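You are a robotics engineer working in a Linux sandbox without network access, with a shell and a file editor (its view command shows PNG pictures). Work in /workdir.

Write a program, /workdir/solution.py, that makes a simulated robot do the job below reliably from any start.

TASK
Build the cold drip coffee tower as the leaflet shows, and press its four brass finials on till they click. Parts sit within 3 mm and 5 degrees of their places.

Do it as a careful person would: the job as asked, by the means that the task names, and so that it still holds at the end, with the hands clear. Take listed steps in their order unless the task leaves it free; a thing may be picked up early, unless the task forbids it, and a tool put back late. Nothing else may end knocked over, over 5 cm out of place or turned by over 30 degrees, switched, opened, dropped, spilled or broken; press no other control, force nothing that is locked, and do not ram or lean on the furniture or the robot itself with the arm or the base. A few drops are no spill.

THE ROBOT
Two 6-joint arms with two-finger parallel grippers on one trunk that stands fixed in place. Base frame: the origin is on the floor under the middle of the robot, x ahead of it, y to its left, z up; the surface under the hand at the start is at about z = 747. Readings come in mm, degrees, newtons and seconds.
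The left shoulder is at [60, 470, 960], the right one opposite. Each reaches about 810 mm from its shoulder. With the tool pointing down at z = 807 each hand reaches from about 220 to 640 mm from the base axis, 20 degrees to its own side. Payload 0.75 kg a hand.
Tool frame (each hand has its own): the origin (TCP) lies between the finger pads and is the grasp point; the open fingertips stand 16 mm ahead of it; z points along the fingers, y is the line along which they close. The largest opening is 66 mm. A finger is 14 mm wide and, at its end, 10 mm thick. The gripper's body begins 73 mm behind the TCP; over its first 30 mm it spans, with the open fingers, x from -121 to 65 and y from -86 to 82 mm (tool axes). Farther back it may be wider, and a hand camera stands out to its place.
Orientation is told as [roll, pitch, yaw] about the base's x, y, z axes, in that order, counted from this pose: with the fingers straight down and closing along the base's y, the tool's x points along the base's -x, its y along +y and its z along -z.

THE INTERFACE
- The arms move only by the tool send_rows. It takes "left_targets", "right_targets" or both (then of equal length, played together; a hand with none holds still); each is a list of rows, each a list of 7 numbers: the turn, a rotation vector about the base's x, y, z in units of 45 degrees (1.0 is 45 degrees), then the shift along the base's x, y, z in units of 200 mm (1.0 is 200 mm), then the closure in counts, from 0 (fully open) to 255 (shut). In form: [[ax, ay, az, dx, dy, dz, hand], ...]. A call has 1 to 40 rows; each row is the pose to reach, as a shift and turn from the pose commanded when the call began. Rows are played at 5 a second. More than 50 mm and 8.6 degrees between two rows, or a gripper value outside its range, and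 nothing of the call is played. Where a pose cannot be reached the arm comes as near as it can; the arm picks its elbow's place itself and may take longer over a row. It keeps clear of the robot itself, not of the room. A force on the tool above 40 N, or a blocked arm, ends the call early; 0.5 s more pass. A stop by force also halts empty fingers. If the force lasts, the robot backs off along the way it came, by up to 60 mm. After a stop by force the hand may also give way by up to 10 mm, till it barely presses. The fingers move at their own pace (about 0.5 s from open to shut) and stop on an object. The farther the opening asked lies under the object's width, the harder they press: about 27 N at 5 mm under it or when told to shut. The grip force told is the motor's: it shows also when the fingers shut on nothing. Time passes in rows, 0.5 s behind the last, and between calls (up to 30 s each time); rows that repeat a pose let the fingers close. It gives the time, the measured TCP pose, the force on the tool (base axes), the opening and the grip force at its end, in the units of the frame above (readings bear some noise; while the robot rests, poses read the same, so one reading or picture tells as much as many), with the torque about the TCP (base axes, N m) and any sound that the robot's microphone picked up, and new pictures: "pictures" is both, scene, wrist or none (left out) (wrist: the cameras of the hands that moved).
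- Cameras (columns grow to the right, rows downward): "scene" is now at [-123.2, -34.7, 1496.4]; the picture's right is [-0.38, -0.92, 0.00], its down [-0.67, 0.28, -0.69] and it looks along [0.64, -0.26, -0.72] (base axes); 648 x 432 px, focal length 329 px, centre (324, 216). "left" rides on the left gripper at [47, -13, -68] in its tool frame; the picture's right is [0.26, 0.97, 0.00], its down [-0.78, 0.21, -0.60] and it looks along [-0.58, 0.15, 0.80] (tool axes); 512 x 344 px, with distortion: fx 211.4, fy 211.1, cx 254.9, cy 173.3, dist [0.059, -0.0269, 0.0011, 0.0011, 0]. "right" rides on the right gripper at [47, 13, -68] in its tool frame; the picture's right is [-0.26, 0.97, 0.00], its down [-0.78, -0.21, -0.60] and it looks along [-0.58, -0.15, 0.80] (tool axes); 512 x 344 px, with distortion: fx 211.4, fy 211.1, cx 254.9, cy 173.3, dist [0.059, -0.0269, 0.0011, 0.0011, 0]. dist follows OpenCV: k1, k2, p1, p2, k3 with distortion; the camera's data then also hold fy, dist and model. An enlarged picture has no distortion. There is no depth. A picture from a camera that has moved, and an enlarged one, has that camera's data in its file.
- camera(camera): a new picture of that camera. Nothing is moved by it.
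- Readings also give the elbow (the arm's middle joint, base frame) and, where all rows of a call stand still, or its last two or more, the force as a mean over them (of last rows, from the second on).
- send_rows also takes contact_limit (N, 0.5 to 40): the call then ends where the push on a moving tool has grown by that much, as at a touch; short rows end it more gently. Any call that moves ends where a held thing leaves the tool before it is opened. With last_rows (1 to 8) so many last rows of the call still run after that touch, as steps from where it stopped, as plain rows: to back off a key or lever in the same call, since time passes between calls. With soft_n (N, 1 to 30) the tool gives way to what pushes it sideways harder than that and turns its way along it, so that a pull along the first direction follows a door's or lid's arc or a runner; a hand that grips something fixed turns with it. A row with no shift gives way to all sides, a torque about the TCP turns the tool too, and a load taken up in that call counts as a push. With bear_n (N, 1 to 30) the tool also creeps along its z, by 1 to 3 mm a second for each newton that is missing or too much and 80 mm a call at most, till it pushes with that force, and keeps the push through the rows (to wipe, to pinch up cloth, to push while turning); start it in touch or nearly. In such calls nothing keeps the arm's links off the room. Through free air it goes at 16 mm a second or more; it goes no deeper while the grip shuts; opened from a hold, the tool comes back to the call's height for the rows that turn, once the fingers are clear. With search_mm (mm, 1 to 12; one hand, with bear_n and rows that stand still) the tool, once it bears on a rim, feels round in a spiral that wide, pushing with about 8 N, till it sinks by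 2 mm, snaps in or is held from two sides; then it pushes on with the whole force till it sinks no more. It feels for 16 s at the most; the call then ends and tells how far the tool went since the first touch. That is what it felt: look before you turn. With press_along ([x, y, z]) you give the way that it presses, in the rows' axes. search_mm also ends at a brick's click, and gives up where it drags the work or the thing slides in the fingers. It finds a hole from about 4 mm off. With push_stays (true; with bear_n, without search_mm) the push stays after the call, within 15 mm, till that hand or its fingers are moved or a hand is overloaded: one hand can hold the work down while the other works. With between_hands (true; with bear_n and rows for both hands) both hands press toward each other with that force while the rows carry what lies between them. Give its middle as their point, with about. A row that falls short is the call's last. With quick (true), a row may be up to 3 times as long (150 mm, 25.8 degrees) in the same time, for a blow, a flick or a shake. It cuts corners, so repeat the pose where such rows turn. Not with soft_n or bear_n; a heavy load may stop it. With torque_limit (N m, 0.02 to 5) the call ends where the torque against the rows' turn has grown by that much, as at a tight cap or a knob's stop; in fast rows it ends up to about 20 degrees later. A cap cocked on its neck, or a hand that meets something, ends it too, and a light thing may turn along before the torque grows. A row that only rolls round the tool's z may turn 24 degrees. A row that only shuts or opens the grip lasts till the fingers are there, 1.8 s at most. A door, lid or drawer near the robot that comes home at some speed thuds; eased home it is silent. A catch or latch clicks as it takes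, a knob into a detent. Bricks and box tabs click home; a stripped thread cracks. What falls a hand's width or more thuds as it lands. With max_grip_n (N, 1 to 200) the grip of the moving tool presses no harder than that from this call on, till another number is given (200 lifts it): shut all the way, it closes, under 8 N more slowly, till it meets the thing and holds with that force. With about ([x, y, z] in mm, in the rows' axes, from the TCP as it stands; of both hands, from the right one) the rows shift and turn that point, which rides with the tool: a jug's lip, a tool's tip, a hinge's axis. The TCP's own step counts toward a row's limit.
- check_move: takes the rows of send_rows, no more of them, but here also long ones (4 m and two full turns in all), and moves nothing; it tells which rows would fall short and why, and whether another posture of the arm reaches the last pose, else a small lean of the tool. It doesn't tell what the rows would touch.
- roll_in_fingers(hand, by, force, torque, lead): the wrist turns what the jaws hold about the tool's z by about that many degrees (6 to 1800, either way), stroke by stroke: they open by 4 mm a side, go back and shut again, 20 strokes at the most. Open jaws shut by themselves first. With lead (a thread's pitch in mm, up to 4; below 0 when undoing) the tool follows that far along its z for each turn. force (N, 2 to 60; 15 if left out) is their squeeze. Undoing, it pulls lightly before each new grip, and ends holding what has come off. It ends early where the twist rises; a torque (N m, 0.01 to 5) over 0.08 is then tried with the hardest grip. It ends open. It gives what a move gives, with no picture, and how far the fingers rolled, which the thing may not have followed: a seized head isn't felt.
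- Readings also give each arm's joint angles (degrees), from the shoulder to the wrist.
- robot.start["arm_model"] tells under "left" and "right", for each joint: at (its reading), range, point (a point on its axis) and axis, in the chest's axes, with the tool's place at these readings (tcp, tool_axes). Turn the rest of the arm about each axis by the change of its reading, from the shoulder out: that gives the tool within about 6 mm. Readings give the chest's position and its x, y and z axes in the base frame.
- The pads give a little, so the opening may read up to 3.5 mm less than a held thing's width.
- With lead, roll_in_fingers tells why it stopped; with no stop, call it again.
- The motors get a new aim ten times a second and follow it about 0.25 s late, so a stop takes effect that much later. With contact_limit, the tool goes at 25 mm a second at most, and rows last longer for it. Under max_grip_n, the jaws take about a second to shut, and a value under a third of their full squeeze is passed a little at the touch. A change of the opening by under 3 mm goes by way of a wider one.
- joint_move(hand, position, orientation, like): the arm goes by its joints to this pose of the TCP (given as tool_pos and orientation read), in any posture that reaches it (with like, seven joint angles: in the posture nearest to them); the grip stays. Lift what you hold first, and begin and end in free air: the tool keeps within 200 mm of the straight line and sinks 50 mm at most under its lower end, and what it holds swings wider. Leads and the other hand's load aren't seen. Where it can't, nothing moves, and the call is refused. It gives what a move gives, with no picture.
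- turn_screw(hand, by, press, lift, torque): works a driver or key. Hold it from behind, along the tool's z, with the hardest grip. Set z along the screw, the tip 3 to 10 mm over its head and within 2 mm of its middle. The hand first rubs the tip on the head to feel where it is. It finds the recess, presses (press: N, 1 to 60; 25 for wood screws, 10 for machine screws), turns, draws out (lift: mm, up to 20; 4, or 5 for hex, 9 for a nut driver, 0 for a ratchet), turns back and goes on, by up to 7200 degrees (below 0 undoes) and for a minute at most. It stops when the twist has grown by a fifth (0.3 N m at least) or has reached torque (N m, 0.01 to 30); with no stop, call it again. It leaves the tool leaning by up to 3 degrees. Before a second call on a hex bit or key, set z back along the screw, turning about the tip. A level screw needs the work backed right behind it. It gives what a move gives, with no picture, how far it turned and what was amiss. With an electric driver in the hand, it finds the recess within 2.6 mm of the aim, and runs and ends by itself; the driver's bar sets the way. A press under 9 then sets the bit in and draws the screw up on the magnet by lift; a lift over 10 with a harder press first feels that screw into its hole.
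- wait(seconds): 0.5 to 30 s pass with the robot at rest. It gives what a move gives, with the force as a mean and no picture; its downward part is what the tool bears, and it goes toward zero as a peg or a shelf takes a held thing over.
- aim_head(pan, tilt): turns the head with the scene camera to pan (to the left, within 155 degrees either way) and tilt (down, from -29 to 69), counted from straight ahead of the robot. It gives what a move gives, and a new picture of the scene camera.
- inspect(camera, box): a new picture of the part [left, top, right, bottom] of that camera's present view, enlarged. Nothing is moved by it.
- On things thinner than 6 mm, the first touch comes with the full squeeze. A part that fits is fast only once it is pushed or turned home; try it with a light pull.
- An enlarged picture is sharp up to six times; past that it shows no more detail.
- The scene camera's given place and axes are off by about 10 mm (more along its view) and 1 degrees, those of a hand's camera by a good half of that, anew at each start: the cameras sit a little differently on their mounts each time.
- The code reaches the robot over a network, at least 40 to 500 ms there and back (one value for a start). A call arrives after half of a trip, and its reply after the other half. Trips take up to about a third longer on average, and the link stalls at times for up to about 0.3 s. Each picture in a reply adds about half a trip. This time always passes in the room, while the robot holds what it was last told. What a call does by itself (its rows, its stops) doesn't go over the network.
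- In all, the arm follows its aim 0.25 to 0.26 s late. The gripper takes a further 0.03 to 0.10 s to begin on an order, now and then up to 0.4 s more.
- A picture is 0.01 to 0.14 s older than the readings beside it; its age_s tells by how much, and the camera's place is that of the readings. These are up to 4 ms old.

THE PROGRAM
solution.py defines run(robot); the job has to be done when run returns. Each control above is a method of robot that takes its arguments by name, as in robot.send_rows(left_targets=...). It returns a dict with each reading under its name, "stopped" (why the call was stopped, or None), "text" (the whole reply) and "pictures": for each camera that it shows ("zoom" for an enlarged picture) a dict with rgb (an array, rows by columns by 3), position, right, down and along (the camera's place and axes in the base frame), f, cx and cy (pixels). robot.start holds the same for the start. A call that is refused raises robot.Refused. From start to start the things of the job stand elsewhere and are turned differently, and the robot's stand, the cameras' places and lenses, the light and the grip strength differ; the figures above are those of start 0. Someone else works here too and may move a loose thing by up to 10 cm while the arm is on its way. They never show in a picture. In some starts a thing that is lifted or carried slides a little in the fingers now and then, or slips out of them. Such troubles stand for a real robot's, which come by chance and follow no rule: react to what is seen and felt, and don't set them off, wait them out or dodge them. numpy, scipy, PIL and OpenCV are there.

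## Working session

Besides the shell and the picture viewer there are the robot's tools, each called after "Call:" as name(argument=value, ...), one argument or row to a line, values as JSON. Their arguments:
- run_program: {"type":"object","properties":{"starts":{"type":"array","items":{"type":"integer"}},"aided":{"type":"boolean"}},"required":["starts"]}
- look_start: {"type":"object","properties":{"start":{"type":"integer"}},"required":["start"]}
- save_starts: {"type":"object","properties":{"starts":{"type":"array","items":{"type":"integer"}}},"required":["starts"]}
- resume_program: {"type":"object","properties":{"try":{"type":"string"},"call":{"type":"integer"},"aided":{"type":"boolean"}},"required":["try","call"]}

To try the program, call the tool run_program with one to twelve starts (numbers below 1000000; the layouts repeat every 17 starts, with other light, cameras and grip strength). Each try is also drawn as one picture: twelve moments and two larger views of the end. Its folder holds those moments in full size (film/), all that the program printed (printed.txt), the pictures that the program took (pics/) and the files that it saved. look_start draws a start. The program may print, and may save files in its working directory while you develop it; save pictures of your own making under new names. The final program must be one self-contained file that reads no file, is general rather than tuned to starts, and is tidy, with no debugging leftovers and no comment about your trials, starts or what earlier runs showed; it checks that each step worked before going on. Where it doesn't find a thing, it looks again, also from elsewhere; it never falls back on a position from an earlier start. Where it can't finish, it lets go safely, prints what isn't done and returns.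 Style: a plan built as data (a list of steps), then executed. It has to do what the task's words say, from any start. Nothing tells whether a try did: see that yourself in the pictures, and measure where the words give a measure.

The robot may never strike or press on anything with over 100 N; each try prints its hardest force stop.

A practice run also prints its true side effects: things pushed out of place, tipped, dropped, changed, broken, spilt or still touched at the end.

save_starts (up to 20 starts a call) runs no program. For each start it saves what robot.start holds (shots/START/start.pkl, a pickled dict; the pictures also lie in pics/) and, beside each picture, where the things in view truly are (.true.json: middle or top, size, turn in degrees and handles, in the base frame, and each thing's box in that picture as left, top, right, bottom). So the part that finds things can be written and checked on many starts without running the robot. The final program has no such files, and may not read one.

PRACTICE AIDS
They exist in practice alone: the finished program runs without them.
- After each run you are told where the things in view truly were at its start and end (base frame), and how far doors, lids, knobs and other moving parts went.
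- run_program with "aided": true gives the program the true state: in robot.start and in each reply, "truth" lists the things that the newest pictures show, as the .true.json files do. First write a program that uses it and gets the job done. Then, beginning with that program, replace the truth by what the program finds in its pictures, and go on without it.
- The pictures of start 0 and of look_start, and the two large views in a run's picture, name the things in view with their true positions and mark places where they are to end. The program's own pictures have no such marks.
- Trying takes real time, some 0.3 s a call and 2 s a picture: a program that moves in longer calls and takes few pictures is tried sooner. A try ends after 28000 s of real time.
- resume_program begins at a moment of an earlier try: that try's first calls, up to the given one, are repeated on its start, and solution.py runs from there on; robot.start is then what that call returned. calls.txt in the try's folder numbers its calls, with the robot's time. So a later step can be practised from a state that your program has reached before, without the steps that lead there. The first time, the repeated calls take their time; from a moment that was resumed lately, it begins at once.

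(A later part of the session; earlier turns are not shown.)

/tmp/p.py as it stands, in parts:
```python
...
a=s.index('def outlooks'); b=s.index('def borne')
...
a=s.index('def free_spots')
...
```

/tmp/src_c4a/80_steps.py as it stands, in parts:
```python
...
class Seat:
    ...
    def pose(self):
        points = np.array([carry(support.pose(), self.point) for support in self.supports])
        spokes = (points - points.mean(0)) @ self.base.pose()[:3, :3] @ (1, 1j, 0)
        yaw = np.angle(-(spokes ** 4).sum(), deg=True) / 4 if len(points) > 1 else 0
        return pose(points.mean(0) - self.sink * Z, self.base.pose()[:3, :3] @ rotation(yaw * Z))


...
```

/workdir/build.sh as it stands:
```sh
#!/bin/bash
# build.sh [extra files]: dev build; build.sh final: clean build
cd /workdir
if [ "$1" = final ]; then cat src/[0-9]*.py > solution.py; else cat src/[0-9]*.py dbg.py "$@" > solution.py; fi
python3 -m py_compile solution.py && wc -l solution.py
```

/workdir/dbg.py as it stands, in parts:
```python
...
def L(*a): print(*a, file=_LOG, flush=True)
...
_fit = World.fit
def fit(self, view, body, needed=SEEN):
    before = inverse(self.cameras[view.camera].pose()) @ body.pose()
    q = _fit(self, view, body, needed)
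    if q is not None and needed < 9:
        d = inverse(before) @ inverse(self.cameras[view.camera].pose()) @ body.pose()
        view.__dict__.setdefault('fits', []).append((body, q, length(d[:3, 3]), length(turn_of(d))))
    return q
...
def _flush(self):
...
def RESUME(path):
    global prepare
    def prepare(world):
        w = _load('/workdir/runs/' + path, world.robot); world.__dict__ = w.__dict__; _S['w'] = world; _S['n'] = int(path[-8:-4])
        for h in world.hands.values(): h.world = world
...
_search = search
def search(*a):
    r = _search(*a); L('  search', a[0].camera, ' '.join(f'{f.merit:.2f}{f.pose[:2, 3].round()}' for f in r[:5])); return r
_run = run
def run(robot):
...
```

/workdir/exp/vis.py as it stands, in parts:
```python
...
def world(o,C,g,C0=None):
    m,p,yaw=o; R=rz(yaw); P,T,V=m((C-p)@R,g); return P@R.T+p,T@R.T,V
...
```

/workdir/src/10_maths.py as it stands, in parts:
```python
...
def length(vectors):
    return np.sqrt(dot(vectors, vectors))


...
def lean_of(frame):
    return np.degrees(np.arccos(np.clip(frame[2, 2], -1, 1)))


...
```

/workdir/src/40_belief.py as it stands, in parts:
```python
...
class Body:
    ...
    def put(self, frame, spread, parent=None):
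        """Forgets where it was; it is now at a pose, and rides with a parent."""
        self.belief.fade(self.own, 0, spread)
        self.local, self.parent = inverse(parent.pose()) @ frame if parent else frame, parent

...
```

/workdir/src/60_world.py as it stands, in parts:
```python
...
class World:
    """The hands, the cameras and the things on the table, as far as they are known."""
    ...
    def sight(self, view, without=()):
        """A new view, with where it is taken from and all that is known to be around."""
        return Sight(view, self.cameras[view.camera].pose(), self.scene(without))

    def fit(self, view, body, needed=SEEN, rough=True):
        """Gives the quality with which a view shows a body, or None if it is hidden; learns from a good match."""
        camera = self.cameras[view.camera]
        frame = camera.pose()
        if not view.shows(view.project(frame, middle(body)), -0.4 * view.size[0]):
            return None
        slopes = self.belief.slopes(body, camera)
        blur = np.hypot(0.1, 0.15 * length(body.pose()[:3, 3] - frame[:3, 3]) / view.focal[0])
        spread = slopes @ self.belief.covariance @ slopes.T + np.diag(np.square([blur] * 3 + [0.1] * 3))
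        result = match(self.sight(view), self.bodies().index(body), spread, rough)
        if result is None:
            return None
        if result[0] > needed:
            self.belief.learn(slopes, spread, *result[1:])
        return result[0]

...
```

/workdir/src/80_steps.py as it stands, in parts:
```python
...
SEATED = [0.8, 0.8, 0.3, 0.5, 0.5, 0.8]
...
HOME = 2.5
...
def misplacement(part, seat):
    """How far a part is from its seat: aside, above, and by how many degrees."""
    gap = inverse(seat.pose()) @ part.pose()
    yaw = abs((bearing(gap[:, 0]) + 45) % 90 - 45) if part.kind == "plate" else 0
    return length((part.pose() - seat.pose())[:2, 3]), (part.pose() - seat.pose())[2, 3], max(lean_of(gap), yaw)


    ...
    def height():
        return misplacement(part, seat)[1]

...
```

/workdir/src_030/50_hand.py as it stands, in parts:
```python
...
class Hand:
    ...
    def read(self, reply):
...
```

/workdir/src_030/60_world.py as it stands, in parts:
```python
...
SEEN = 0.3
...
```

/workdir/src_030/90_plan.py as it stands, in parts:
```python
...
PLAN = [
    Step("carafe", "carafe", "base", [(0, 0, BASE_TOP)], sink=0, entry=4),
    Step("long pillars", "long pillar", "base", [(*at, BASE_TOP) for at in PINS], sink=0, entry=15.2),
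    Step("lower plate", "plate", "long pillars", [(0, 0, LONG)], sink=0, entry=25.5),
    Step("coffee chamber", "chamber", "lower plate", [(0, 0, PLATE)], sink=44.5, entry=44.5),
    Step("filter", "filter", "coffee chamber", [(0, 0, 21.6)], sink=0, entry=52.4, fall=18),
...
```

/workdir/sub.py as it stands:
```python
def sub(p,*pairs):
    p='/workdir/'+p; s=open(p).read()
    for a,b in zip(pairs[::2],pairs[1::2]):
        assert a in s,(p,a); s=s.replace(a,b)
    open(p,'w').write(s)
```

```bash
cd /workdir; cat src/80_steps.py src/90_plan.py; cat drop.py
```

```text
# ---------------------------------------------------------------- picking and placing

# A place for a part: what it then rides with, a function that tells its pose, how far the part slides in, how far
# above its rest it is let go because the fingers can't follow, and whether it must click.
Seat = namedtuple("Seat", "carrier pose entry fall clicks", defaults=[0, False])
NUDGED = np.array([1.0, 1.0, 0, 0, 0, 0.5])
SHAKEN = [0.3, 0.3, 0.05, 0.12, 0.12, 0.2]
RELEASED = np.array([2.0, 2.0, 2.0, 2.0, 2.0, 1.5])
SEATED = [0.8, 0.8, 0.3, 0.5, 0.5, 0.8]
SECOND_GUESSES = [(0, 0, 0), (0, 0, 0), (1.5, 0, 0), (-1.5, 0, 0), (0, 1.5, 0), (0, -1.5, 0)]
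HOME = 2.5


def seat_at(frame, entry=0, carrier=None):
    local = inverse(carrier.pose()) @ frame if carrier else frame
    return Seat(carrier, lambda: carrier.pose() @ local if carrier else local, entry)


def misplacement(part, seat):
    """How far a part is from its seat: aside, above, and by how many degrees."""
    gap = inverse(seat.pose()) @ part.pose()
    yaw = abs((bearing(gap[:, 0]) + 45) % 90 - 45) if part.kind == "plate" else 0
    return length((part.pose() - seat.pose())[:2, 3]), (part.pose() - seat.pose())[2, 3], max(lean_of(gap), yaw)


def centring(seat):
    """A shift within a seat's play that leads toward the place which the base sets, lest small offsets add up."""
    if seat.carrier is None or seat.carrier.kind != "base":
        return np.zeros(3)
    base = seat.carrier.pose()
    offsets = np.array([(0, 0), *PINS]) - carry(inverse(base), seat.pose()[:3, 3])[:2]
    offset = base[:3, :2] @ min(offsets, key=length) * (1, 1, 0)
    return unit(offset) * min(1.3 * length(offset), 2.0)


def miss(world, thing):
    world.missing.append(thing)
    raise Setback(f"the {thing.kind} is not where it was")


def unsettle(world, holder):
    """A holder and what stands on it may have shifted within their play."""
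    if holder:
        holder.loosen(holder.pose(), NUDGED * (0.3 if holder.kind == "base" else 1))
        for thing in world.things:
            if thing.parent is holder:
                thing.loosen(thing.pose(), SHAKEN)


def pick(world, move):
    """Comes down over a part under the eye of the hand's camera, grips it and lifts it."""
    hand, part, holder = move.hand, move.part, move.part.parent

    def goal(above=0.0):
        return shifted(part.pose() @ move.grasp, above * Z)

    def confirm(qualities):
        if qualities.get(part, 0) < SEEN:
            part.loosen(part.pose(), [3, 3, 0.3, 1, 1, 1])
            if world.look(hand.name, [part], GLIMPSED).get(part, 0) < GLIMPSED:
                miss(world, holder if qualities.get(holder, 1) < SEEN / 2 else part)

    hand.open_to(move.jaw)
    clear = top_of(part) - goal()[2, 3] + 20
    travel(world, hand, hand.pose(joints=raised_to(hand, hand.reach(goal(clear)), goal(clear + 25)[2, 3])))
    confirm(look_round(world, hand, middle(part)))
    hand.settle(goal(clear), across=1.0, upward=4)
    confirm(world.look(hand.name, [hand, part]))
    hand.settle(goal(clear), across=1.0, upward=4)
    hand.glide(goal(4))
    world.look(hand.name, [hand, part])
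    for _ in range(3):
        hand.settle(goal(), across=0.8, upward=0.8, tries=4)
        hand.relax()
        if (gap := length((goal() - hand.pose())[:3, 3])) < 3.5:
            break
    if gap > 8:
        raise Setback(f"the fingers can't get at the {part.kind}")
    hand.close_on(move.grip.width)
    if abs(hand.opening - move.grip.width + 1.5) > 5:
        hand.open_to(move.jaw)
        part.loosen(part.pose(), 2 * NUDGED)
        raise Setback(f"the fingers missed the right place on the {part.kind}")
    hand.take(part, move.grip)
    rise(hand, 60, False)
    unsettle(world, holder)
    hand.doubt_hold(0.5)
    world.look(hand.name, [part])


def press_home(world, hand, clicks):
    """Presses a held part down ever harder, till there is a click."""
    for force in (1, 3, 5, 7, 9, 11):
        if world.clicks == clicks and hand.force[2] < 30:
            hand.press(force, hand.held.pose()[:3, 3])


def insert(world, hand, seat, spin):
    """Lines a held part up over its seat and lowers it; where it lands on a rim, it is lifted and tried again."""
    part, clicks, hover = hand.held, world.clicks, seat.fall or 3

    def goal(above, aside=(0, 0, 0)):
        return shifted(seat.pose() @ spin, above * Z + aside) @ inverse(part.pose()) @ hand.pose()

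    def foot():
        return carry(inverse(hand.pose()), part.pose()[:3, 3])

    def height():
        return misplacement(part, seat)[1]

    def look(doubt):
        hand.doubt_hold(doubt)
        return look_closely(world, hand, part, seat.pose()[:3, 3])

    watched = seat.pose()[2, 3] + seat.entry
    stand_by(world, world.other(hand), watched, goal(seat.fall))
    travel(world, hand, goal(seat.entry + 20))
    stand_by(world, world.other(hand), watched, goal(seat.fall))
    qualities = look(1.5)
    if qualities[part] < SEEN and look(4)[part] < SEEN:
        raise Setback(f"the {part.kind} can't be seen in the fingers")
    landmarks = [quality for thing, quality in qualities.items() if seat.carrier in (thing, thing.parent)]
    if seat.carrier and max(landmarks, default=1) < SEEN:
        miss(world, seat.carrier)
    for aside in SECOND_GUESSES:
        hand.settle(goal(seat.entry + 8), foot(), 1.0, 3.0)
        look(0.2)
        hand.settle(goal(seat.entry + 3.5, aside), foot(), 0.5, 2.0)
        if not seat.clicks:
            hand.glide(goal(hover, aside), 15 + seat.entry / 4, False)
            if height() < (hover + seat.entry) / 2 + 1:
                aside = centring(seat)
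                hand.settle(goal(hover, aside), foot(), 0.6, 1.5, 3, False)
        for depth in () if seat.fall else (2, 6, 8):
            if height() > 1 and world.clicks == clicks:
                hand.glide(goal(-depth, aside), 20, False)
        if seat.clicks and height() < seat.entry - 3:
            press_home(world, hand, clicks)
        if seat.clicks and world.clicks > clicks:
            if height() > 4:
                hand.glide(goal(0), 20, False)
            return
        unsettle(world, seat.carrier)
        look(0.7)
        if height() < HOME + 1.3 * seat.fall and not seat.clicks:
            return
        hand.relax()
        rise(hand, seat.entry + 12 - height(), False)
    raise Setback(f"the {part.kind} won't go in")


def sits_right(world, hand, part, seat):
    """Looks at a part that was let go: None if it is not seen in its seat, else whether it is home and level."""
    if look_closely(world, hand, part, middle(part))[part] < SEEN:
        return None
    aside, above, lean = misplacement(part, seat)
    return not seat.carrier or (aside < 4 and above < HOME and (lean < 5 or seat.clicks))


def place(world, hand, seat):
    """Sets a held part into a seat, lets go, and checks how it sits."""
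    part, release = hand.held, shifted(seat.pose(), seat.fall * Z)
    options = stances(hand, part.kind, release, inverse(part.pose()) @ hand.pose(), seat.entry - seat.fall + 20)
    if not options:
        raise Setback(f"the {part.kind} lies badly in the fingers")
    scene = world.scene([*world.hands.values(), part]) + [Placed(part.solids, seat.pose())]
    stance = roomiest(hand, options, hand.grip, scene)
    spin = inverse(release) @ (options[0] if stance.frame is None else stance).frame
    insert(world, hand, seat, spin)
    if not seat.fall:
        hand.relax()
    hand.open_to(hand.grip.width + 5 if seat.fall or stance.frame is None else stance.jaw)
    hand.held = None
    part.put(seat.pose() @ spin, RELEASED, seat.carrier)
    rise(hand, top_of(part) - hand.pose()[2, 3] + 40 + seat.fall)
    unsettle(world, seat.carrier)
    if not sits_right(world, hand, part, seat):
        stand_by(world, hand, top_of(part))
        part.put(seat.pose() @ spin, 2 * RELEASED, seat.carrier)
        verdict = sits_right(world, hand, part, seat)
        if verdict is None:
            miss(world, part)
        if not verdict:
            raise Setback(f"the {part.kind} does not sit right")
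    if seat.carrier:
        part.assume(seat.pose() @ spin, SEATED)


def recover(world):
    """After a setback: lets things come to rest, notes what has slipped out, and gives the hands room."""
    world.call("wait", seconds=2)
    for hand in world.hands.values():
        if hand.held and hand.opening < 3:
            print(f"The {hand.held.kind} has slipped out.")
            hand.held.put(hand.held.pose(), ON_TABLE)
            world.missing.append(hand.held)
            hand.held = None
        points = carry(hand.pose(), gripper_skin(hand.name, round(hand.opening))[0])
        if room(points, world.scene([*world.hands.values(), hand.held, *world.missing])).min() < 20:
            rise(hand, 45, False)
        if hand.flipped():
            rise(hand, 100, False)
        hand.jump(hand.reach(hand.pose()) if hand.flipped() else hand.joints)


def transfer(world, move):
    """Picks a part up and sets it into its seat; if that fails twice, it goes back where it was."""
    hand, part = move.hand, move.part
    home = seat_at(part.pose(), move.seat.entry if part.parent else 0, part.parent)
    stand_by(world, world.other(hand), move.seat.pose()[2, 3] + move.seat.entry, part.pose() @ move.grasp)
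    world.failures.append(move)
    pick(world, move)
    for seat in (move.seat, move.seat, home):
        try:
            find_missing(world)
            place(world, hand, seat)
            if seat is move.seat:
                world.failures.clear()
            return seat is move.seat
        except Setback as setback:
            if not hand.held or hand.opening < 3 or seat is home:
                raise
            print(f"Setback: {setback}.")
            recover(world)


def free_places(world, part, rest):
    """Handy poses on the table for a part in some rest, best first: roomy, and neither at it nor at the tower."""
    tower = world.all_of("base")[0].pose()[:3, 3]
    spots = grid(range(300 if upright(rest) else 340, 520, 20), tower[1] + np.arange(-340, 341, 20), [TABLE])
    points = spots[:, None] + carry(rest, skin(part.solids, 20))
    free = room(points.reshape(-1, 3), world.scene([*world.hands.values(), part]), 0).reshape(len(spots), -1).min(1)
    way = length(spots - part.pose()[:3, 3])
    costs = way / 10 - free + 100 * (length(spots - tower) < 170) + 100 * (way < 60)
    return [shifted(rest, spots[spot]) for spot in np.argsort(costs) if free[spot] > 20][:24:3]


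def places_aside(world, part):
    """Where a part may be left for a while: standing if it can, else lying."""
    if part.kind not in ("jar", "needle"):
        yield from free_places(world, part, pose())
    for yaw in (0, 70, -70, 180) if part.kind in FALLEN else ():
        yield from free_places(world, part, pose(turn=yaw * Z) @ fallen(part, FALLEN[part.kind][0]))[:3]
    if lean_of(part.pose()) > 150:
        yield from free_places(world, part, fallen(part, 180))


def ease(world, part, absent=()):
    """What it costs to grasp a part and to set it down again just there."""
    move = plan_move(world, [part], [seat_at(part.pose())], absent)
    return move.cost if move else np.inf


def plan_aside(world, part):
    """A move that takes a part to a free place, or None."""
    places = places_aside(world, part) if ease(world, part) < np.inf else ()
    return next(filter(None, (plan_move(world, [part], [seat_at(place)]) for place in places)), None)


def in_the_way(world, part):
    """The few loose things, if any, whose absence would make a part clearly easier to grasp."""
    loose = [thing for thing in world.near(middle(part), 180)
             if thing.kind in GRIPS and thing.kind not in ("jar", "needle") and thing is not part and not world.uses(thing)]
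    nearest = sorted(loose, key=lambda thing: length(middle(thing) - middle(part)))[:4]
    groups = [group for count in range(3) for group in itertools.combinations(nearest, count)]
    return min(groups, key=lambda group: ease(world, part, group) + 3 * len(group))


def set_aside(world, part):
    """Takes a part to a free place, for a better grasp from there or to have it out of the way."""
    move = plan_aside(world, part)
    if move is None:
        raise Setback(f"no way was found to grasp the {part.kind}")
    return transfer(world, move)


def put_down(world, hand):
    """Lowers what a hand can't get rid of otherwise onto a free place, and lets go there."""
    part = hand.held
    if part is None:
        return
    hand.doubt_hold(4)
    world.look(hand.name, [part])
    grasp = inverse(part.pose()) @ hand.pose()
    options = (stances(hand, part.kind, place, grasp, 50) for place in places_aside(world, part))
    for stance, *_ in itertools.islice(filter(None, options), 1):
        tool = hand.pose(joints=stance.joints)
        travel(world, hand, shifted(tool, 40 * Z))
        hand.glide(shifted(tool, -2 * Z), 20, False)
        hand.relax()
        hand.open_to(FULL_OPENING)
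        hand.held = None
        part.put(stance.frame, ASKEW)
        rise(hand, top_of(part) - tool[2, 3] + 40)
# ---------------------------------------------------------------- the plan

# A step of the leaflet: its part, the earlier step whose parts carry it, the points on each of those where it rests,
# and how far below such a point the part's own foot lies; the rest is as for a seat. A plate lies across all supports.
Step = namedtuple("Step", "name part on points sink entry fall clicks", defaults=[0, False])
PLAN = [
    Step("carafe", "carafe", "base", [(0, 0, BASE_TOP)], sink=0, entry=4),
    Step("long pillars", "long pillar", "base", [(*at, BASE_TOP) for at in PINS], sink=0, entry=15.2),
    Step("lower plate", "plate", "long pillars", [(0, 0, LONG)], sink=0, entry=25.5),
    Step("coffee chamber", "chamber", "lower plate", [(0, 0, PLATE)], sink=44.5, entry=44.5),
    Step("filter", "filter", "coffee chamber", [(0, 0, 21.6)], sink=0, entry=52.4, fall=18),
    Step("short pillars", "short pillar", "long pillars", [(0, 0, LONG + PLATE)], sink=0, entry=15.5),
    Step("upper plate", "plate", "short pillars", [(0, 0, SHORT)], sink=0, entry=18.5),
    Step("finials", "finial", "short pillars", [(0, 0, SHORT + PLATE)], sink=0, entry=8.5, clicks=True),
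    Step("water jar", "jar", "upper plate", [(0, 0, PLATE)], sink=32, entry=32),
    Step("lid", "lid", "water jar", [(0, 0, 92)], sink=7, entry=7),
    Step("needle", "needle", "lid", [(0, 0, 26)], sink=91.4, entry=91.4),
]
SPARE_TRIES, AWKWARD = 9, 10


def seat_across(base, supports, point, step):
    def locate():
        points = np.array([carry(support.pose(), point) for support in supports])
        spokes = (points - points.mean(0)) @ base.pose()[:3, :3] @ (1, 1j, 0)
        yaw = np.angle(-(spokes ** 4).sum(), deg=True) / 4 if len(points) > 1 else 0
        return pose(points.mean(0) - step.sink * Z, base.pose()[:3, :3] @ rotation(yaw * Z))

    return Seat(base, locate, step.entry, step.fall, step.clicks)


def free_seats(world, step):
    supports, done = world.built[step.on], world.built.setdefault(step.name, [])
    groups = [supports] if step.part == "plate" else [[support] for support in supports]
    seats = [seat_across(world.built["base"][0], group, point, step) for group in groups for point in step.points]
    return [seat for seat in seats if all(misplacement(part, seat)[0] > 20 for part in done)]


def loose_parts(world, step):
    return [part for part in world.all_of(step.part) if not world.uses(part)]


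def shut_in(world):
    """Rehearses the plan in thought, and tells which small parts it would find no good grasp for when they are due."""
    trial, blocked = copy.deepcopy(world, {id(world.robot): None}), []
    for step in PLAN if not lacking(world) else ():
        while (parts := loose_parts(trial, step)) and (seats := free_seats(trial, step)):
            part, seat = parts[0], seats[0]
            if step.part in ("chamber", "filter", "finial", "lid"):
                move = plan_move(trial, parts, seats)
                part, seat = (move.part, move.seat) if move else (part, seat)
                if not move or move.cost > AWKWARD:
                    blocked.append(world.things[trial.things.index(part)])
            part.put(seat.pose(), SEATED, seat.carrier)
            trial.built[step.name].append(part)
    return blocked


def bring(world, step):
    """Takes one more part of a step toward its seat. Tells whether that completes the step."""
    parts, seats = loose_parts(world, step), free_seats(world, step)
    if not seats:
        return True
    if not parts:
        for hand in world.hands.values():
            park(world, hand)
        survey(world)
        find_hidden(world)
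        raise Setback(f"a {step.part} had not been found")
    for part, seat in itertools.product(parts, seats):
        if length(part.pose()[:3, 3] - seat.pose()[:3, 3]) < 30:
            parts, seats = [part], [seat]
    moves = (plan_move(world, parts, choice) for choice in [seats] + [[seat] for seat in seats[:-1]])
    move = next(filter(None, moves), None)
    blockers = in_the_way(world, move.part if move else parts[0]) if not move or move.cost > AWKWARD else ()
    if detour := next(filter(None, (plan_aside(world, thing) for thing in blockers)), None):
        transfer(world, detour)
    elif move is None:
        set_aside(world, parts[0])
    elif transfer(world, move):
        world.built[step.name].append(move.part)
    return not free_seats(world, step)


def persist(world, tries, action, *arguments):
    """Repeats an action till it tells that it is done, recovering from setbacks."""
    upset = False
    for _ in range(tries):
        try:
            if upset:
                recover(world)
            for hand in world.hands.values():
                put_down(world, hand)
            find_missing(world)
            upset = False
            if action(world, *arguments):
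                return
        except Setback as setback:
            print(f"Setback: {setback}.")
            upset = True
    raise Setback("there were too many setbacks")


def prepare(world):
    """Gets the arms out of the picture, finds the kit, and moves parts away that the tower would shut in."""
    for hand in world.hands.values():
        rise(hand, 1010 - hand.pose()[2, 3], False)
        hand.jump(joints_for(hand.name, parking(hand)))
    survey(world)
    world.built["base"] = world.all_of("base")
    if not world.built["base"]:
        raise Setback("the tower's base was not found")
    learn_arms(world)
    find_hidden(world)
    for part in shut_in(world):
        with contextlib.suppress(Setback):
            persist(world, 3, set_aside, part)


def run(robot):
    cv2.setNumThreads(1)
    world, to_do = World(robot), list(PLAN)
    try:
        prepare(world)
        while to_do:
            persist(world, len(free_seats(world, to_do[0])) + SPARE_TRIES, bring, to_do[0])
            to_do.pop(0)
        print("The tower is built.")
    except Setback as setback:
        print(f"Giving up, as {setback}. Not done: {', '.join(step.name for step in to_do)}.")
    for hand in world.hands.values():
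        with contextlib.suppress(Setback):
            put_down(world, hand)
            park(world, hand)

# ---- practice only: lets go of some parts on purpose, to exercise the recovery
_START = int(os.getcwd().split('start')[-1].split('_')[0]) if 'start' in os.getcwd() else 0
_rng = np.random.default_rng(_START); _armed = {}; _dropped = set()
DROP = globals().get('DROP', lambda kind: {"long pillar": 0.12, "short pillar": 0.12, "finial": 0.12}.get(kind, 0.3) if _START % 2 else 0)
_take = Hand.take
def take(self, part, grip):
    _take(self, part, grip)
    if id(part) not in _dropped and _rng.random() < DROP(part.kind): _dropped.add(id(part)); _armed[self.name] = 1 + (_rng.random() < 0.35)
Hand.take = take
_play = Hand.play
def play(self, steps, **o):
    if self.held and _armed.get(self.name, 0) > 0 and len(steps) > 6:
        _armed[self.name] -= 1
        if _armed[self.name] == 0:
            k = int(_rng.integers(min(7, len(steps) - 3), min(len(steps) - 2, 11))); steps = steps[:k + 2]
            c = int(max(0, 255 * (1 - (self.opening + 10) / 66)))
            rows = [[*(s[3:] / 45).tolist(), *(s[:3] / 200).tolist(), 255 if i < k - 1 else c] for i, s in enumerate(steps)]
            self.world.call('send_rows', **{self.name + '_targets': rows}); self.command = moved(self.command, steps[-1])
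            _play(self, [np.zeros(6)] * 5); print('TEST DROP', self.held.kind, self.held.pose()[:3, 3].round())
            raise Setback('test drop')
    return _play(self, steps, **o)
Hand.play = play
```

```bash
cd /workdir; cat sub.py; cat /tmp/snap.py; cat /tmp/mc.py; cat /tmp/why.py; cat dev.py; uptime; nproc
```

```text
def sub(p,*pairs):
    p='/workdir/'+p; s=open(p).read()
    for a,b in zip(pairs[::2],pairs[1::2]):
        assert a in s,(p,a); s=s.replace(a,b)
    open(p,'w').write(s)
import sys; _argv=sys.argv[:]; sys.argv=sys.argv[:1]
exec(open('/workdir/dev.py').read())
def load(path):
    class U(pickle.Unpickler):
        def persistent_load(self, p): return None if p == 'robot' else globals()[p[6:]]
    w = U(open(path, 'rb')).load()
    for t in w.things: t.solids = SHAPES[t.kind]
    return w
def last(run): return load(sorted(glob.glob(f'/workdir/runs/{run}/state_*.pkl'))[-1])
# usage: mc.py kind lean(s) n seed [reach]
exec(open('/tmp/snap.py').read())
import re
RUNS={}
for r in sorted(glob.glob('/workdir/runs/02[26]_start*')+glob.glob('/workdir/runs/023_start*')+glob.glob('/workdir/runs/030_start*')):
    if 'is built' in open(r+'/printed.txt').read(): RUNS[int(r.split('start')[-1])%17]=r
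def state(r,step):
    L=open(r+'/log.txt').read().split('\n'); n=0
    for l in L:
        if l.startswith('>> bring '+step): break
        m=re.match(r'#(\d+)|  \[(\d+)\]',l)
        if m: n=max(n,int(m.group(1) or m.group(2)))
    f=[x for x in sorted(glob.glob(r+'/state_*.pkl')) if int(x[-8:-4])>=n][0]
    w=load(f); w.failures=[]; return w
LOG=[]
def transfer(world,move):
    LOG.append(f"{move.part.kind[:3]}:{move.hand.name[0]}{move.tilt}/h{move.grip.floor}/{move.cost:.0f}>{lean_of(move.seat.pose()):.0f}@{move.seat.pose()[:2,3].round().astype(int)}".replace(' ',''))
    spin=pose()
    move.part.put(move.seat.pose(),SEATED,move.seat.carrier); return True
def case(kind,leans,rng,reach=100):
    step=[s for s in PLAN if s.part==kind][0]
    lay=list(RUNS)[rng.integers(len(RUNS))]; w=state(RUNS[lay],step.name); part=loose_parts(w,step)[0]; p0=part.pose()[:3,3]*(1,1,0)+TABLE*Z
    lean=leans[rng.integers(len(leans))]
    while True:
        d=rotation(rng.uniform(0,360)*Z)@X*rng.uniform(0.3,1)*reach; yaw=rng.uniform(0,360)
        pl=pose(p0+d,yaw*Z)@(fallen(part,lean) if lean else pose())
        if room(carry(pl,skin(part.solids,8)),w.scene([part,*w.hands.values()]),0).min()>2 and pl[0,3]>275: break
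    part.put(pl,SEATED); return w,step,part,f"L{lay} lean{lean} at{(p0+d)[:2].round().astype(int)} yaw{yaw:.0f} r{min(length((p0+d-s)[:2]) for s in SHOULDERS.values()):.0f}"
if __name__=='__main__':
  kind=_argv[1].replace('_',' '); leans=[float(x) for x in _argv[2].split(',')]; ok=0
  for i in range(int(_argv[3])):
    w,step,part,txt=case(kind,leans,np.random.default_rng(int(_argv[4])+i),float(_argv[5]) if len(_argv)>5 else 100); LOG.clear(); t=time.time(); res='LOOP'
    for o in loose_parts(w,step):
        if o is not part and kind=='finial': w.things.remove(o)
    try:
        for k in range(5):
            bring(w,step)
            if w.uses(part): res='ok'; ok+=1; break
    except Setback as e: res='FAIL'
    print(int(_argv[4])+i,res,txt,f'{time.time()-t:.0f}s',*LOG,flush=True)
  print('ok',ok)
_n=__name__; __name__='x'; exec(open('/tmp/mc.py').read()); 
def why(w,part):
    sc=w.scene(w.hands.values())
    print('  near',[(t.kind[:5],(middle(t)-middle(part))[:2].round().astype(int).tolist()) for t in w.near(middle(part),170) if t is not part and t.parent is None or t.kind=='short pillar'])
    for hand in w.hands.values():
        o={}
        for m in grasps(hand,part,[]):
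            pk=stances(hand,part.kind,part.pose(),m.grasp,60)
            o.setdefault(m.grip.floor,[]).append('-' if not pk else 'x' if (s:=roomiest(hand,pk,m.grip,sc)).frame is None else f'[{m.tilt}:{s.cost:.0f}]')
        for k,v in o.items():
            if set(v)!={'-'}: print('  ',hand.name,k,''.join(v))
kind=_argv[1].replace('_',' ')
for a in _argv[2:]:
    leans,seed=a.split(':'); w,step,part,txt=case(kind,[float(x) for x in leans.split(',')],np.random.default_rng(int(seed)),float(os.environ.get("R",100))); print(seed,txt); why(w,part)
import os; os.environ['OMP_NUM_THREADS']='1'; os.environ['OPENBLAS_NUM_THREADS']='1'
import glob,pickle,time,json,sys
for _f in sorted(glob.glob('/workdir/src/[0-9]*.py')): exec(compile(open(_f).read(),_f,'exec'))
np.set_printoptions(precision=2,suppress=True,linewidth=170); cv2.setNumThreads(1); A=np.array
def overlay(v,frame,scene,k=1,gamma=1,outl=None):
    im=cv2.resize((255*(v.rgb[:,:,::-1]/255.)**gamma).astype(np.uint8),None,fx=k,fy=k,interpolation=cv2.INTER_CUBIC)
    for o in (outl or v.outlines(frame,scene,range(len(scene)))).values():
        off,w=v.edge_offsets(o,2)
        for p,a,b in zip(o.pixels,off,w): cv2.circle(im,tuple(int(x) for x in ((p+.5)*k-.5)*16),12,(0,255,0) if b>.3 and abs(a)<1 else (0,0,255),-1,cv2.LINE_AA,4)
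    return im
def truth(s): return json.load(open(f'/workdir/shots/{s}/pics/000_scene.true.json'))['things']
 20:52:14 up  4:16,  0 users,  load average: 0.11, 0.52, 0.84
2
```

```bash
cd /workdir; cat > /tmp/e1.py <<'EOF'
exec(open('/workdir/sub.py').read())
sub('dbg.py',
"def fit(self, view, body, needed=SEEN):", "def fit(self, view, body, needed=SEEN, rough=True):",
"q = _fit(self, view, body, needed)", "q = _fit(self, view, body, needed, rough)",
"""def search(*a):
    r = _search(*a); L('  search', a[0].camera, ' '.join(f'{f.merit:.2f}{f.pose[:2, 3].round()}' for f in r[:5])); return r
""",
"""def search(*a, **k):
    r = _search(*a, **k)
    if not _S.get('quiet'): L('  search', a[0].view.camera, ' '.join(f'{f.merit:.2f}{f.pose[:2, 3].round()}' for f in r[:5]))
    return r
def _tell(p): return f"{p[:3, 3].round()}L{lean_of(p):.0f}"
_guesses = guesses
def guesses(world, sight, *a):
    _S['quiet'] = 1; r = _guesses(world, sight, *a); _S['quiet'] = 0
    L(f'  guesses [{sight.view.n}]', sight.view.camera, ' '.join(f'{f.merit:.2f}{_tell(f.pose)}' for f in r[:5]), f'(cpu {time.process_time():.0f})'); return r
_joint = joint_merit
def joint_merit(sights, family, place):
    r = _joint(sights, family, place); L(f'    joint {r:.2f}', _tell(place)); return r
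_pin = pin_down
def pin_down(world, family, point):
    L('>> pin_down', point); r = _pin(world, family, point); _flush(world); L('  == pinned', r, _tell(family[0].pose())); return r
""")
sub('src/80_steps.py',
"HOME = 2.5\n", "",
"""def centring(seat):""",
'''def leeway(seat):
    """How far above its seat a part may seem to be, and yet be home rather than on the rim."""
    return min(4, 0.6 * seat.entry)


def is_home(part, seat):
    aside, above, lean = misplacement(part, seat)
    return aside < 4 and above < leeway(seat) and (lean < 5 or seat.clicks)


def centring(seat):''',
"if height() < HOME + 1.3 * seat.fall and not seat.clicks:", "if height() < max(leeway(seat), 2.5) + 1.3 * seat.fall and not seat.clicks:",
"""    aside, above, lean = misplacement(part, seat)
    return not seat.carrier or (aside < 4 and above < HOME and (lean < 5 or seat.clicks))
""", """    return not seat.carrier or is_home(part, seat)
""")
sub('src/80_steps.py', "return min(4, 0.6 * seat.entry)", "return np.clip(0.6 * seat.entry, 2.5, 4)", "max(leeway(seat), 2.5)", "leeway(seat)")
sub('src/90_plan.py',
"""        if length(part.pose()[:3, 3] - seat.pose()[:3, 3]) < 30:
            parts, seats = [part], [seat]
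""",
"""        if is_home(part, seat) and not seat.clicks:
            part.put(part.pose(), SEATED, seat.carrier)
            world.built[step.name].append(part)
            return False
        if length(part.pose()[:3, 3] - seat.pose()[:3, 3]) < 30:
            parts, seats = [part], [seat]
""")
EOF
python3 /tmp/e1.py; grep -n "HOME" src/*; ./build.sh; ls runs/030_start135 runs/030_start163; grep -E "^>> |!!" runs/030_start135/log.txt | tail -20; grep -E "^>> |!!" runs/030_start163/log.txt | tail -20
```

```text
2142 solution.py
runs/030_start135:
calls.txt
film
film.png
log.txt
moves.pkl
ov
pics
printed.txt
solution.py
state_0037.pkl
state_0102.pkl
state_0139.pkl
state_0183.pkl
state_0216.pkl
state_0255.pkl
state_0297.pkl
state_0306.pkl
state_0315.pkl
state_0323.pkl
state_0332.pkl
state_0340.pkl
state_0349.pkl
state_0357.pkl
state_0366.pkl
state_0374.pkl
state_0383.pkl
state_0391.pkl
state_0400.pkl
state_0408.pkl
state_0417.pkl
state_0425.pkl
state_0434.pkl
state_0442.pkl
state_0451.pkl
state_0458.pkl

runs/030_start163:
calls.txt
film
film.png
log.txt
moves.pkl
ov
pics
printed.txt
solution.py
state_0037.pkl
state_0076.pkl
state_0117.pkl
state_0161.pkl
state_0200.pkl
state_0243.pkl
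state_0287.pkl
state_0329.pkl
state_0346.pkl
state_0362.pkl
state_0404.pkl
state_0412.pkl
state_0416.pkl
state_0419.pkl
state_0422.pkl
state_0425.pkl
state_0428.pkl
state_0431.pkl
state_0434.pkl
>> find_again chamber (cpu 1028)
>> bring coffee chamber (cpu 1217)
>> pick chamber right tilt 35 h 60 jaw 60 cost 3.4 at [ 495.8 -300.7  747. ] (cpu 1218)
!! Setback in pick the chamber is not where it was
!! Setback in bring the chamber is not where it was
>> find_again chamber (cpu 1219)
>> bring coffee chamber (cpu 1385)
>> pick chamber right tilt 35 h 60 jaw 60 cost 3.4 at [ 495.8 -300.6  747. ] (cpu 1386)
!! Setback in pick the chamber is not where it was
!! Setback in bring the chamber is not where it was
>> find_again chamber (cpu 1387)
>> bring coffee chamber (cpu 1539)
>> pick chamber right tilt 35 h 60 jaw 60 cost 3.4 at [ 495.7 -300.7  747. ] (cpu 1540)
!! Setback in pick the chamber is not where it was
!! Setback in bring the chamber is not where it was
>> find_again chamber (cpu 1541)
>> bring coffee chamber (cpu 1709)
>> pick chamber right tilt 35 h 60 jaw 60 cost 3.4 at [ 495.7 -300.7  747. ] (cpu 1710)
!! Setback in pick the chamber is not where it was
!! Setback in bring the chamber is not where it was
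>> bring filter (cpu 382)
>> in_the_way filter (cpu 382)
>> set_aside filter (cpu 383)
!! Setback in set_aside no way was found to grasp the filter
!! Setback in bring no way was found to grasp the filter
>> bring filter (cpu 383)
>> in_the_way filter (cpu 383)
>> set_aside filter (cpu 383)
!! Setback in set_aside no way was found to grasp the filter
!! Setback in bring no way was found to grasp the filter
>> bring filter (cpu 383)
>> in_the_way filter (cpu 383)
>> set_aside filter (cpu 384)
!! Setback in set_aside no way was found to grasp the filter
!! Setback in bring no way was found to grasp the filter
>> bring filter (cpu 384)
>> in_the_way filter (cpu 384)
>> set_aside filter (cpu 384)
!! Setback in set_aside no way was found to grasp the filter
!! Setback in bring no way was found to grasp the filter
```

```bash
cd /workdir; grep -nE "^>> (find|bring)|!!" runs/030_start135/log.txt | head -14; grep -B3 -A2 -m1 ">> find_again" runs/030_start135/log.txt; sed -n 300,310p runs/030_start135/calls.txt | cut -c1-120; echo; grep -B6 -A2 -m1 ">> find_again" runs/030_start163/log.txt; sed -n 358,366p runs/030_start163/calls.txt | cut -c1-120; ls exp
```

```text
38:>> find_hidden  (cpu 102)
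39:>> bring carafe (cpu 120)
113:>> bring long pillars (cpu 134)
157:>> bring long pillars (cpu 145)
208:>> bring long pillars (cpu 159)
248:>> bring long pillars (cpu 171)
294:>> bring lower plate (cpu 181)
343:>> bring coffee chamber (cpu 192)
351:!! Setback in pick the chamber is not where it was
352:!! Setback in bring the chamber is not where it was
356:>> find_again chamber (cpu 193)
369:>> bring coffee chamber (cpu 332)
376:!! Setback in pick the chamber is not where it was
377:!! Setback in bring the chamber is not where it was
#304 t572 wait  
#305 t573 join l x0 p[329.2 206.2 993.6] F[ 1.9 -2.8 -0.2] g66.1 0.0  
#306 t574 join r x0 p[ 561.9 -369.8  866.2] F[ 4.7  1.8 -0.8] g60.0 0.2  
>> find_again chamber (cpu 193)
  search right 0.07[ 606. -476.] 0.07[ 457. -502.] 0.04[ 457. -387.] 0.04[ 690. -493.] 0.03[ 558. -461.]
  search right 0.17[ 440. -383.] 0.15[ 571. -497.] 0.11[ 442. -369.] 0.09[ 582. -499.] 0.08[ 426. -442.]
300 563.9 s send_rows
301 568.7 s send_rows
302 568.9 s camera
303 569.3 s camera
304 572.3 s wait
305 573.1 s joint_move
306 574.0 s joint_move
307 574.2 s camera
308 608.9 s send_rows
309 612.9 s send_rows
310 613.0 s inspect

#343 t701 send r x38 p[455.7 -49.9 980. ] F[12.6 12.7  2.7] g0.7 0.1 stopped in row 34 (right hand): the held thing left the tool; the commanded pose is now the measured one ['stopped in row 34 (right hand): the held thing left the tool; the commanded pose is now the measured one']
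!! Setback in place the right arm was stopped: stopped in row 34 (right hand): the held thing left the tool; the commanded pose is now the measured one
!! Setback in bring the right arm was stopped: stopped in row 34 (right hand): the held thing left the tool; the commanded pose is now the measured one
#344 t704 wait  
#345 t705 join l x0 p[258.6 220.7 992.9] F[ 3.8 -3.4  2.2] g66.1 0.0  
#346 t706 join r x0 p[456.2 -51.3 981. ] F[4.3 4.  1. ] g0.7 0.2  
>> find_again filter (cpu 207)
  search right 0.17[505. -72.] 0.00[446. -38.] 0.00[497. -34.] 0.00[560. -25.] 0.00[404.  25.]
  search right 0.09[507. -72.] 0.03[492. -91.] 0.00[ 467. -126.] 0.00[ 467. -143.] 0.00[ 459. -126.]
358 767.1 s inspect
359 784.4 s send_rows
360 789.8 s send_rows
361 790.0 s camera
362 791.9 s inspect
363 826.2 s send_rows
364 827.8 s send_rows
365 832.9 s send_rows
366 833.2 s camera
base.py
e1.py
e2.py
e3.py
e4.py
e5.py
e6.py
e7.py
e8.py
e9.py
kin.py
vis.py
```

```bash
cd /workdir; cat > res.sh <<'EOF'
#!/bin/bash
# res.sh RUN NNNN [number of plan steps to keep]
cd /workdir; printf "RESUME('$1/state_$2.pkl')\nPLAN = PLAN[:${3:-99}]\n" > /tmp/extra.py; ./build.sh /tmp/extra.py
EOF
chmod +x res.sh; ./res.sh 030_start135 0306 5
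```

```text
2144 solution.py
```

Call:
resume_program(
  try="030_start135",
  call=306,
)

```text
start 135: the program crashed; ended at 571 s after 0 calls; force stops 0; side effects: none; picture: runs/031_start135/film.png
truly, at the start (base frame, mm): tower base middle [538.0, 1.0, 765.0], turned -99.0 degrees; long pillar middle [674.0, -136.0, 823.0], turned -93.0 degrees; short pillar middle [622.0, -133.0, 799.0], turned -93.0 degrees; long pillar middle [672.0, -186.0, 823.0], turned -93.0 degrees; short pillar middle [620.0, -183.0, 799.0], turned -93.0 degrees; long pillar middle [669.0, -236.0, 823.0], turned -93.0 degrees; short pillar middle [617.0, -233.0, 799.0], turned -93.0 degrees; long pillar middle [667.0, -286.0, 823.0], turned -93.0 degrees; short pillar middle [615.0, -283.0, 799.0], turned -93.0 degrees; square wooden plate middle [386.0, 236.0, 766.0], turned -98.0 degrees; square wooden plate middle [544.0, 212.0, 766.0], turned -98.0 degrees; small glass carafe middle [298.0, -372.0, 779.0], turned -91.0 degrees; coffee chamber middle [567.0, -367.0, 784.0], turned 79.0 degrees; white filter middle [467.0, -384.0, 770.0], turned 156.0 degrees; blue water jar middle [386.0, -251.0, 819.0], turned -89.0 degrees; wooden jar lid middle [344.0, -64.0, 760.0], turned -81.0 degrees
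truly, at the end (base frame, mm): tower base middle [538.0, 1.0, 765.0], turned -99.0 degrees; long pillar middle [483.0, -39.0, 833.0], turned -93.0 degrees; short pillar middle [621.0, -134.0, 799.0], turned -93.0 degrees; short pillar middle [618.0, -184.0, 799.0], turned -93.0 degrees; long pillar middle [578.0, -54.0, 833.0], turned -69.0 degrees; short pillar middle [615.0, -233.0, 799.0], turned -93.0 degrees; long pillar middle [498.0, 56.0, 833.0], turned -60.0 degrees; short pillar middle [613.0, -283.0, 799.0], turned -93.0 degrees; square wooden plate middle [386.0, 236.0, 766.0], turned -98.0 degrees; square wooden plate middle [538.0, 0.0, 878.0], turned -99.0 degrees; small glass carafe middle [539.0, 1.0, 799.0], turned -13.0 degrees; coffee chamber middle [522.0, -306.0, 784.0], turned -7.0 degrees; white filter middle [467.0, -384.0, 770.0], turned 156.0 degrees; blue water jar middle [386.0, -251.0, 819.0], turned -89.0 degrees; wooden jar lid middle [344.0, -64.0, 760.0], turned -81.0 degrees; drip needle middle [389.0, -313.0, 805.0], turned -89.0 degrees
bot)
         ~~~~^^^^^^^
  File "solution.py", line 1999, in run
    world, to_do = World(robot), list(PLAN)
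                   ~~~~~^^^^^^^
  File "solution.py", line 938, in __init__
    self.cameras = {name: Body(self.belief, inverse(hand.pose()) @ self.lenses[name].given, MOUNT_SPREAD, hand)
                                                                   ~~~~~~~~~~~^^^^^^
KeyError: 'left'

Traceback (most recent call last):
  File "solution.py", line 2141, in run
    w = _S['w']; _snap(w); pickle.dump(_D, open('moves.pkl', 'wb')); print('calls', _S['n'], 't', _S['t'], 'cpu', round(time.process_time()), 'MB', resource.getrusage(0).ru_maxrss // 1024)
                 ~~~~~^^^
  File "solution.py", line 2097, in _snap
    _P(open(f"state_{_S['n']:04d}.pkl", 'wb')).dump(w); return ''
    ~~~~~~~~~~~~~~~~~~~~~~~~~~~~~~~~~~~~~~~~~~~~~~~^^^
  File "solution.py", line 2087, in persistent_id
    if o is _S['w'].robot: return 'robot'
            ^^^^^^^^^^^^^
AttributeError: 'NoneType' object has no attribute 'robot'
```

```bash
cd /workdir; python3 - <<'EOF'
exec(open('/workdir/sub.py').read())
sub('dbg.py', """    global prepare
""", """    global prepare
    World.__init__ = lambda self, robot: setattr(self, 'robot', robot)
""")
EOF
./res.sh 030_start135 0306 5
```

```text
2145 solution.py
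```

Call:
resume_program(
  try="030_start135",
  call=306,
)

```text
start 135: the program ran to its end; ended at 870 s after 138 calls; force stops 0; side effects: none; picture: runs/032_start135/film.png
truly, at the start (base frame, mm): tower base middle [538.0, 1.0, 765.0], turned -99.0 degrees; long pillar middle [674.0, -136.0, 823.0], turned -93.0 degrees; short pillar middle [622.0, -133.0, 799.0], turned -93.0 degrees; long pillar middle [672.0, -186.0, 823.0], turned -93.0 degrees; short pillar middle [620.0, -183.0, 799.0], turned -93.0 degrees; long pillar middle [669.0, -236.0, 823.0], turned -93.0 degrees; short pillar middle [617.0, -233.0, 799.0], turned -93.0 degrees; long pillar middle [667.0, -286.0, 823.0], turned -93.0 degrees; short pillar middle [615.0, -283.0, 799.0], turned -93.0 degrees; square wooden plate middle [386.0, 236.0, 766.0], turned -98.0 degrees; square wooden plate middle [544.0, 212.0, 766.0], turned -98.0 degrees; small glass carafe middle [298.0, -372.0, 779.0], turned -91.0 degrees; coffee chamber middle [567.0, -367.0, 784.0], turned 79.0 degrees; white filter middle [467.0, -384.0, 770.0], turned 156.0 degrees; blue water jar middle [386.0, -251.0, 819.0], turned -89.0 degrees; wooden jar lid middle [344.0, -64.0, 760.0], turned -81.0 degrees
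truly, at the end (base frame, mm): tower base middle [538.0, 1.0, 765.0], turned -99.0 degrees; long pillar middle [483.0, -39.0, 833.0], turned -93.0 degrees; short pillar middle [621.0, -134.0, 799.0], turned -93.0 degrees; long pillar middle [593.0, 41.0, 833.0], turned -48.0 degrees; short pillar middle [618.0, -184.0, 799.0], turned -93.0 degrees; long pillar middle [578.0, -54.0, 833.0], turned -69.0 degrees; short pillar middle [615.0, -233.0, 799.0], turned -93.0 degrees; long pillar middle [498.0, 56.0, 833.0], turned -60.0 degrees; short pillar middle [613.0, -283.0, 799.0], turned -93.0 degrees; square wooden plate middle [386.0, 236.0, 766.0], turned -98.0 degrees; square wooden plate middle [539.0, 1.0, 878.0], turned -99.0 degrees; small glass carafe middle [539.0, 1.0, 799.0], turned -13.0 degrees; coffee chamber middle [539.0, 0.0, 876.0], turned -179.0 degrees; white filter middle [538.0, -1.0, 884.0], turned 115.0 degrees; blue water jar middle [386.0, -251.0, 819.0], turned -89.0 degrees; wooden jar lid middle [344.0, -64.0, 760.0], turned -81.0 degrees
The tower is built.
calls 444 t 870.3 cpu 187 MB 160
```

```bash
cd /workdir; grep -vE "^#|^  \[" runs/032_start135/log.txt | head -70; ./res.sh 030_start163 0346 5
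```

```text
>> find_again chamber (cpu 1)
  guesses [309] scene 0.80[ 517. -313.  821.]L180 0.43[ 496. -304.  747.]L0 0.29[ 557. -333.  775.]L90 0.23[ 555. -332.  765.]L78 0.15[ 524. -517.  765.]L78 (cpu 9)
>> pin_down [ 516.7 -313.4  784. ]
  guesses [310] scene 0.80[ 517. -314.  821.]L180 0.35[ 496. -303.  747.]L0 0.26[ 558. -333.  775.]L90 0.24[ 474. -293.  765.]L78 0.22[ 559. -336.  765.]L78 (cpu 13)
  guesses [313] right 0.74[ 518. -312.  821.]L180 0.19[ 511. -312.  747.]L0 0.15[ 469. -321.  765.]L78 0.14[ 464. -319.  775.]L90 0.12[ 553. -310.  765.]L78 (cpu 15)
  guesses [316] right 0.77[ 518. -312.  821.]L180 0.26[ 512. -324.  747.]L0 0.18[ 491. -353.  775.]L90 0.18[ 533. -274.  765.]L78 0.15[ 488. -352.  765.]L78 (cpu 19)
    joint 0.76 [ 517. -314.  821.]L180
    joint 0.06 [ 496. -303.  747.]L0
    joint 0.11 [ 558. -333.  775.]L90
    joint 0.13 [ 474. -293.  765.]L78
    joint 0.76 [ 518. -312.  821.]L180
    joint 0.10 [ 511. -312.  747.]L0
    joint 0.10 [ 469. -321.  765.]L78
    joint 0.09 [ 464. -319.  775.]L90
    joint 0.77 [ 518. -312.  821.]L180
    joint 0.09 [ 512. -324.  747.]L0
    joint 0.12 [ 491. -353.  775.]L90
    joint 0.10 [ 533. -274.  765.]L78
  == pinned True [ 518. -313.  821.]L180
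>> bring carafe (cpu 22)
>> bring long pillars (cpu 22)
>> bring lower plate (cpu 22)
>> bring coffee chamber (cpu 22)
>> in_the_way chamber (cpu 24)
>> set_aside chamber (cpu 99)
>> pick chamber right tilt 112 h 33 jaw 60 cost 13.8 at [ 517.8 -313.1  821.3] (cpu 146)
>> place chamber seat [ 487.  -320.7  765.1] (cpu 148)
  == held chamber q0.76 part-seat [ 0.1  1.8 19.8] lean 77.6 corr [-0.4  0.1  0.3 -0.1 -0.1  0. ]
  == held chamber q0.75 part-seat [-0.2 -0.3  7.1] lean 77.8 corr [-0.3  0.2  0.4 -0.1 -0.2  0. ]
  == held chamber q0.77 part-seat [ 1.  -0.1 -0.9] lean 78.0 corr [-0.3  0.3  0.4 -0.1 -0.2  0. ]
  == FREE chamber q0.79 part-seat [-1.2  0.3 -1.7] lean 76.4 corr [ 0.1  2.  -0.5 -0.1 -2.5 -0. ]
>> bring coffee chamber (cpu 154)
>> pick chamber right tilt 46 h 60 jaw 60 cost 2.9 at [ 485.9 -320.4  763.5] (cpu 158)
>> place chamber seat [538.1  -4.  838.7] (cpu 160)
  == held chamber q0.82 part-seat [-1.1 -1.4 63.1] lean 0.8 corr [ 0.7 -0.4  0.  -1.5 -1.6 -0. ]
  == held chamber q0.70 part-seat [ 0.8  0.5 50.2] lean 0.4 corr [ 0.9 -0.2 -0.5 -1.6 -1.5 -0. ]
  == held chamber q0.75 part-seat [ 0.1 -0.2  0.5] lean 0.4 corr [ 1.3 -0.1 -0.7 -1.9 -1.4  0. ]
  == FREE chamber q0.76 part-seat [0.4 0.1 0.7] lean 0.2 corr [ 0.4 -0.1  0.6 -0.1 -0.5 -0.1]
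>> bring filter (cpu 172)
>> pick filter right tilt 35 h 39.5 jaw 28.6 cost 2.8 at [ 462.  -390.2  747.3] (cpu 173)
>> place filter seat [539.   -6.1 860.8] (cpu 174)
  == held filter q0.67 part-seat [-0.2  0.1 71. ] lean 1.3 corr [ 2.1  1.6 -0.4  2.8 -1.2 -0. ]
  == held filter q0.67 part-seat [-0.9 -0.8 59.7] lean 0.4 corr [ 2.1  1.7 -0.6  2.9 -1.3 -0. ]
  == held filter q0.31 part-seat [-0.7  0.4 16.5] lean 0.6 corr [ 2.2  1.8 -1.1  2.7 -1.2 -0. ]
  == FREE filter q0.48 part-seat [-1.8 -0.8 -0. ] lean 1.1 corr [-0.9 -1.8 -0.  -0.4  0.7 -0. ]
left offsets [-1.   0.   0.3  0.9  1.2 -2.3 11.5  1.3  3.9] sag [-0.02, -1.19, -0.33, 0.06, -0.22, -0.11] [0.1, 1.08, 0.29, 0.08, 0.17, 0.08]
right offsets [-0.3  0.2  0.1 -1.1  1.3  3.  -0.2  0.2  0.8] sag [-0.04, -1.23, -0.28, -0.06, -0.12, 0.11] [0.11, 1.0, 0.34, 0.14, 0.14, 0.17]
2145 solution.py
```

Call:
resume_program(
  try="030_start163",
  call=346,
)

```text
start 163: the program ran to its end; ended at 817 s after 52 calls; force stops 0; side effects: none; picture: runs/033_start163/film.png
truly, at the start (base frame, mm): tower base middle [444.0, -13.0, 765.0], turned 0.0 degrees; long pillar middle [708.0, -103.0, 823.0], turned -124.0 degrees; short pillar middle [665.0, -74.0, 799.0], turned -124.0 degrees; long pillar middle [680.0, -144.0, 823.0], turned -124.0 degrees; short pillar middle [637.0, -115.0, 799.0], turned -124.0 degrees; long pillar middle [652.0, -186.0, 823.0], turned -124.0 degrees; short pillar middle [609.0, -157.0, 799.0], turned -124.0 degrees; long pillar middle [624.0, -227.0, 823.0], turned -124.0 degrees; short pillar middle [581.0, -198.0, 799.0], turned -124.0 degrees; square wooden plate middle [393.0, 227.0, 766.0], turned -91.0 degrees; square wooden plate middle [553.0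, 224.0, 766.0], turned -91.0 degrees; small glass carafe middle [327.0, -254.0, 779.0], turned -11.0 degrees; coffee chamber middle [531.0, -371.0, 784.0], turned 122.0 degrees; white filter middle [400.0, -395.0, 770.0], turned -45.0 degrees; blue water jar middle [453.0, -238.0, 819.0], turned -87.0 degrees; wooden jar lid middle [325.0, -138.0, 760.0], turned 92.0 degrees
truly, at the end (base frame, mm): tower base middle [444.0, -13.0, 765.0], turned 0.0 degrees; long pillar middle [397.0, -62.0, 833.0], turned -82.0 degrees; short pillar middle [664.0, -75.0, 799.0], turned -125.0 degrees; long pillar middle [493.0, -61.0, 833.0], turned -119.0 degrees; short pillar middle [636.0, -117.0, 799.0], turned -125.0 degrees; long pillar middle [396.0, 34.0, 833.0], turned -89.0 degrees; short pillar middle [607.0, -158.0, 799.0], turned -125.0 degrees; long pillar middle [492.0, 35.0, 833.0], turned -99.0 degrees; short pillar middle [579.0, -199.0, 799.0], turned -125.0 degrees; square wooden plate middle [393.0, 227.0, 766.0], turned -91.0 degrees; square wooden plate middle [445.0, -13.0, 878.0], turned -179.0 degrees; small glass carafe middle [445.0, -13.0, 799.0], turned 50.0 degrees; coffee chamber middle [445.0, -13.0, 876.0], turned 151.0 degrees; white filter middle [447.0, -13.0, 884.0], turned 20.0 degrees; blue water jar middle [453.0, -238.0, 819.0], turned -87.0 degrees; wooden jar lid middle [325.0, -138.0, 760.0], turned 92.0 degrees
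The tower is built.
calls 398 t 817.2 cpu 24 MB 150
```

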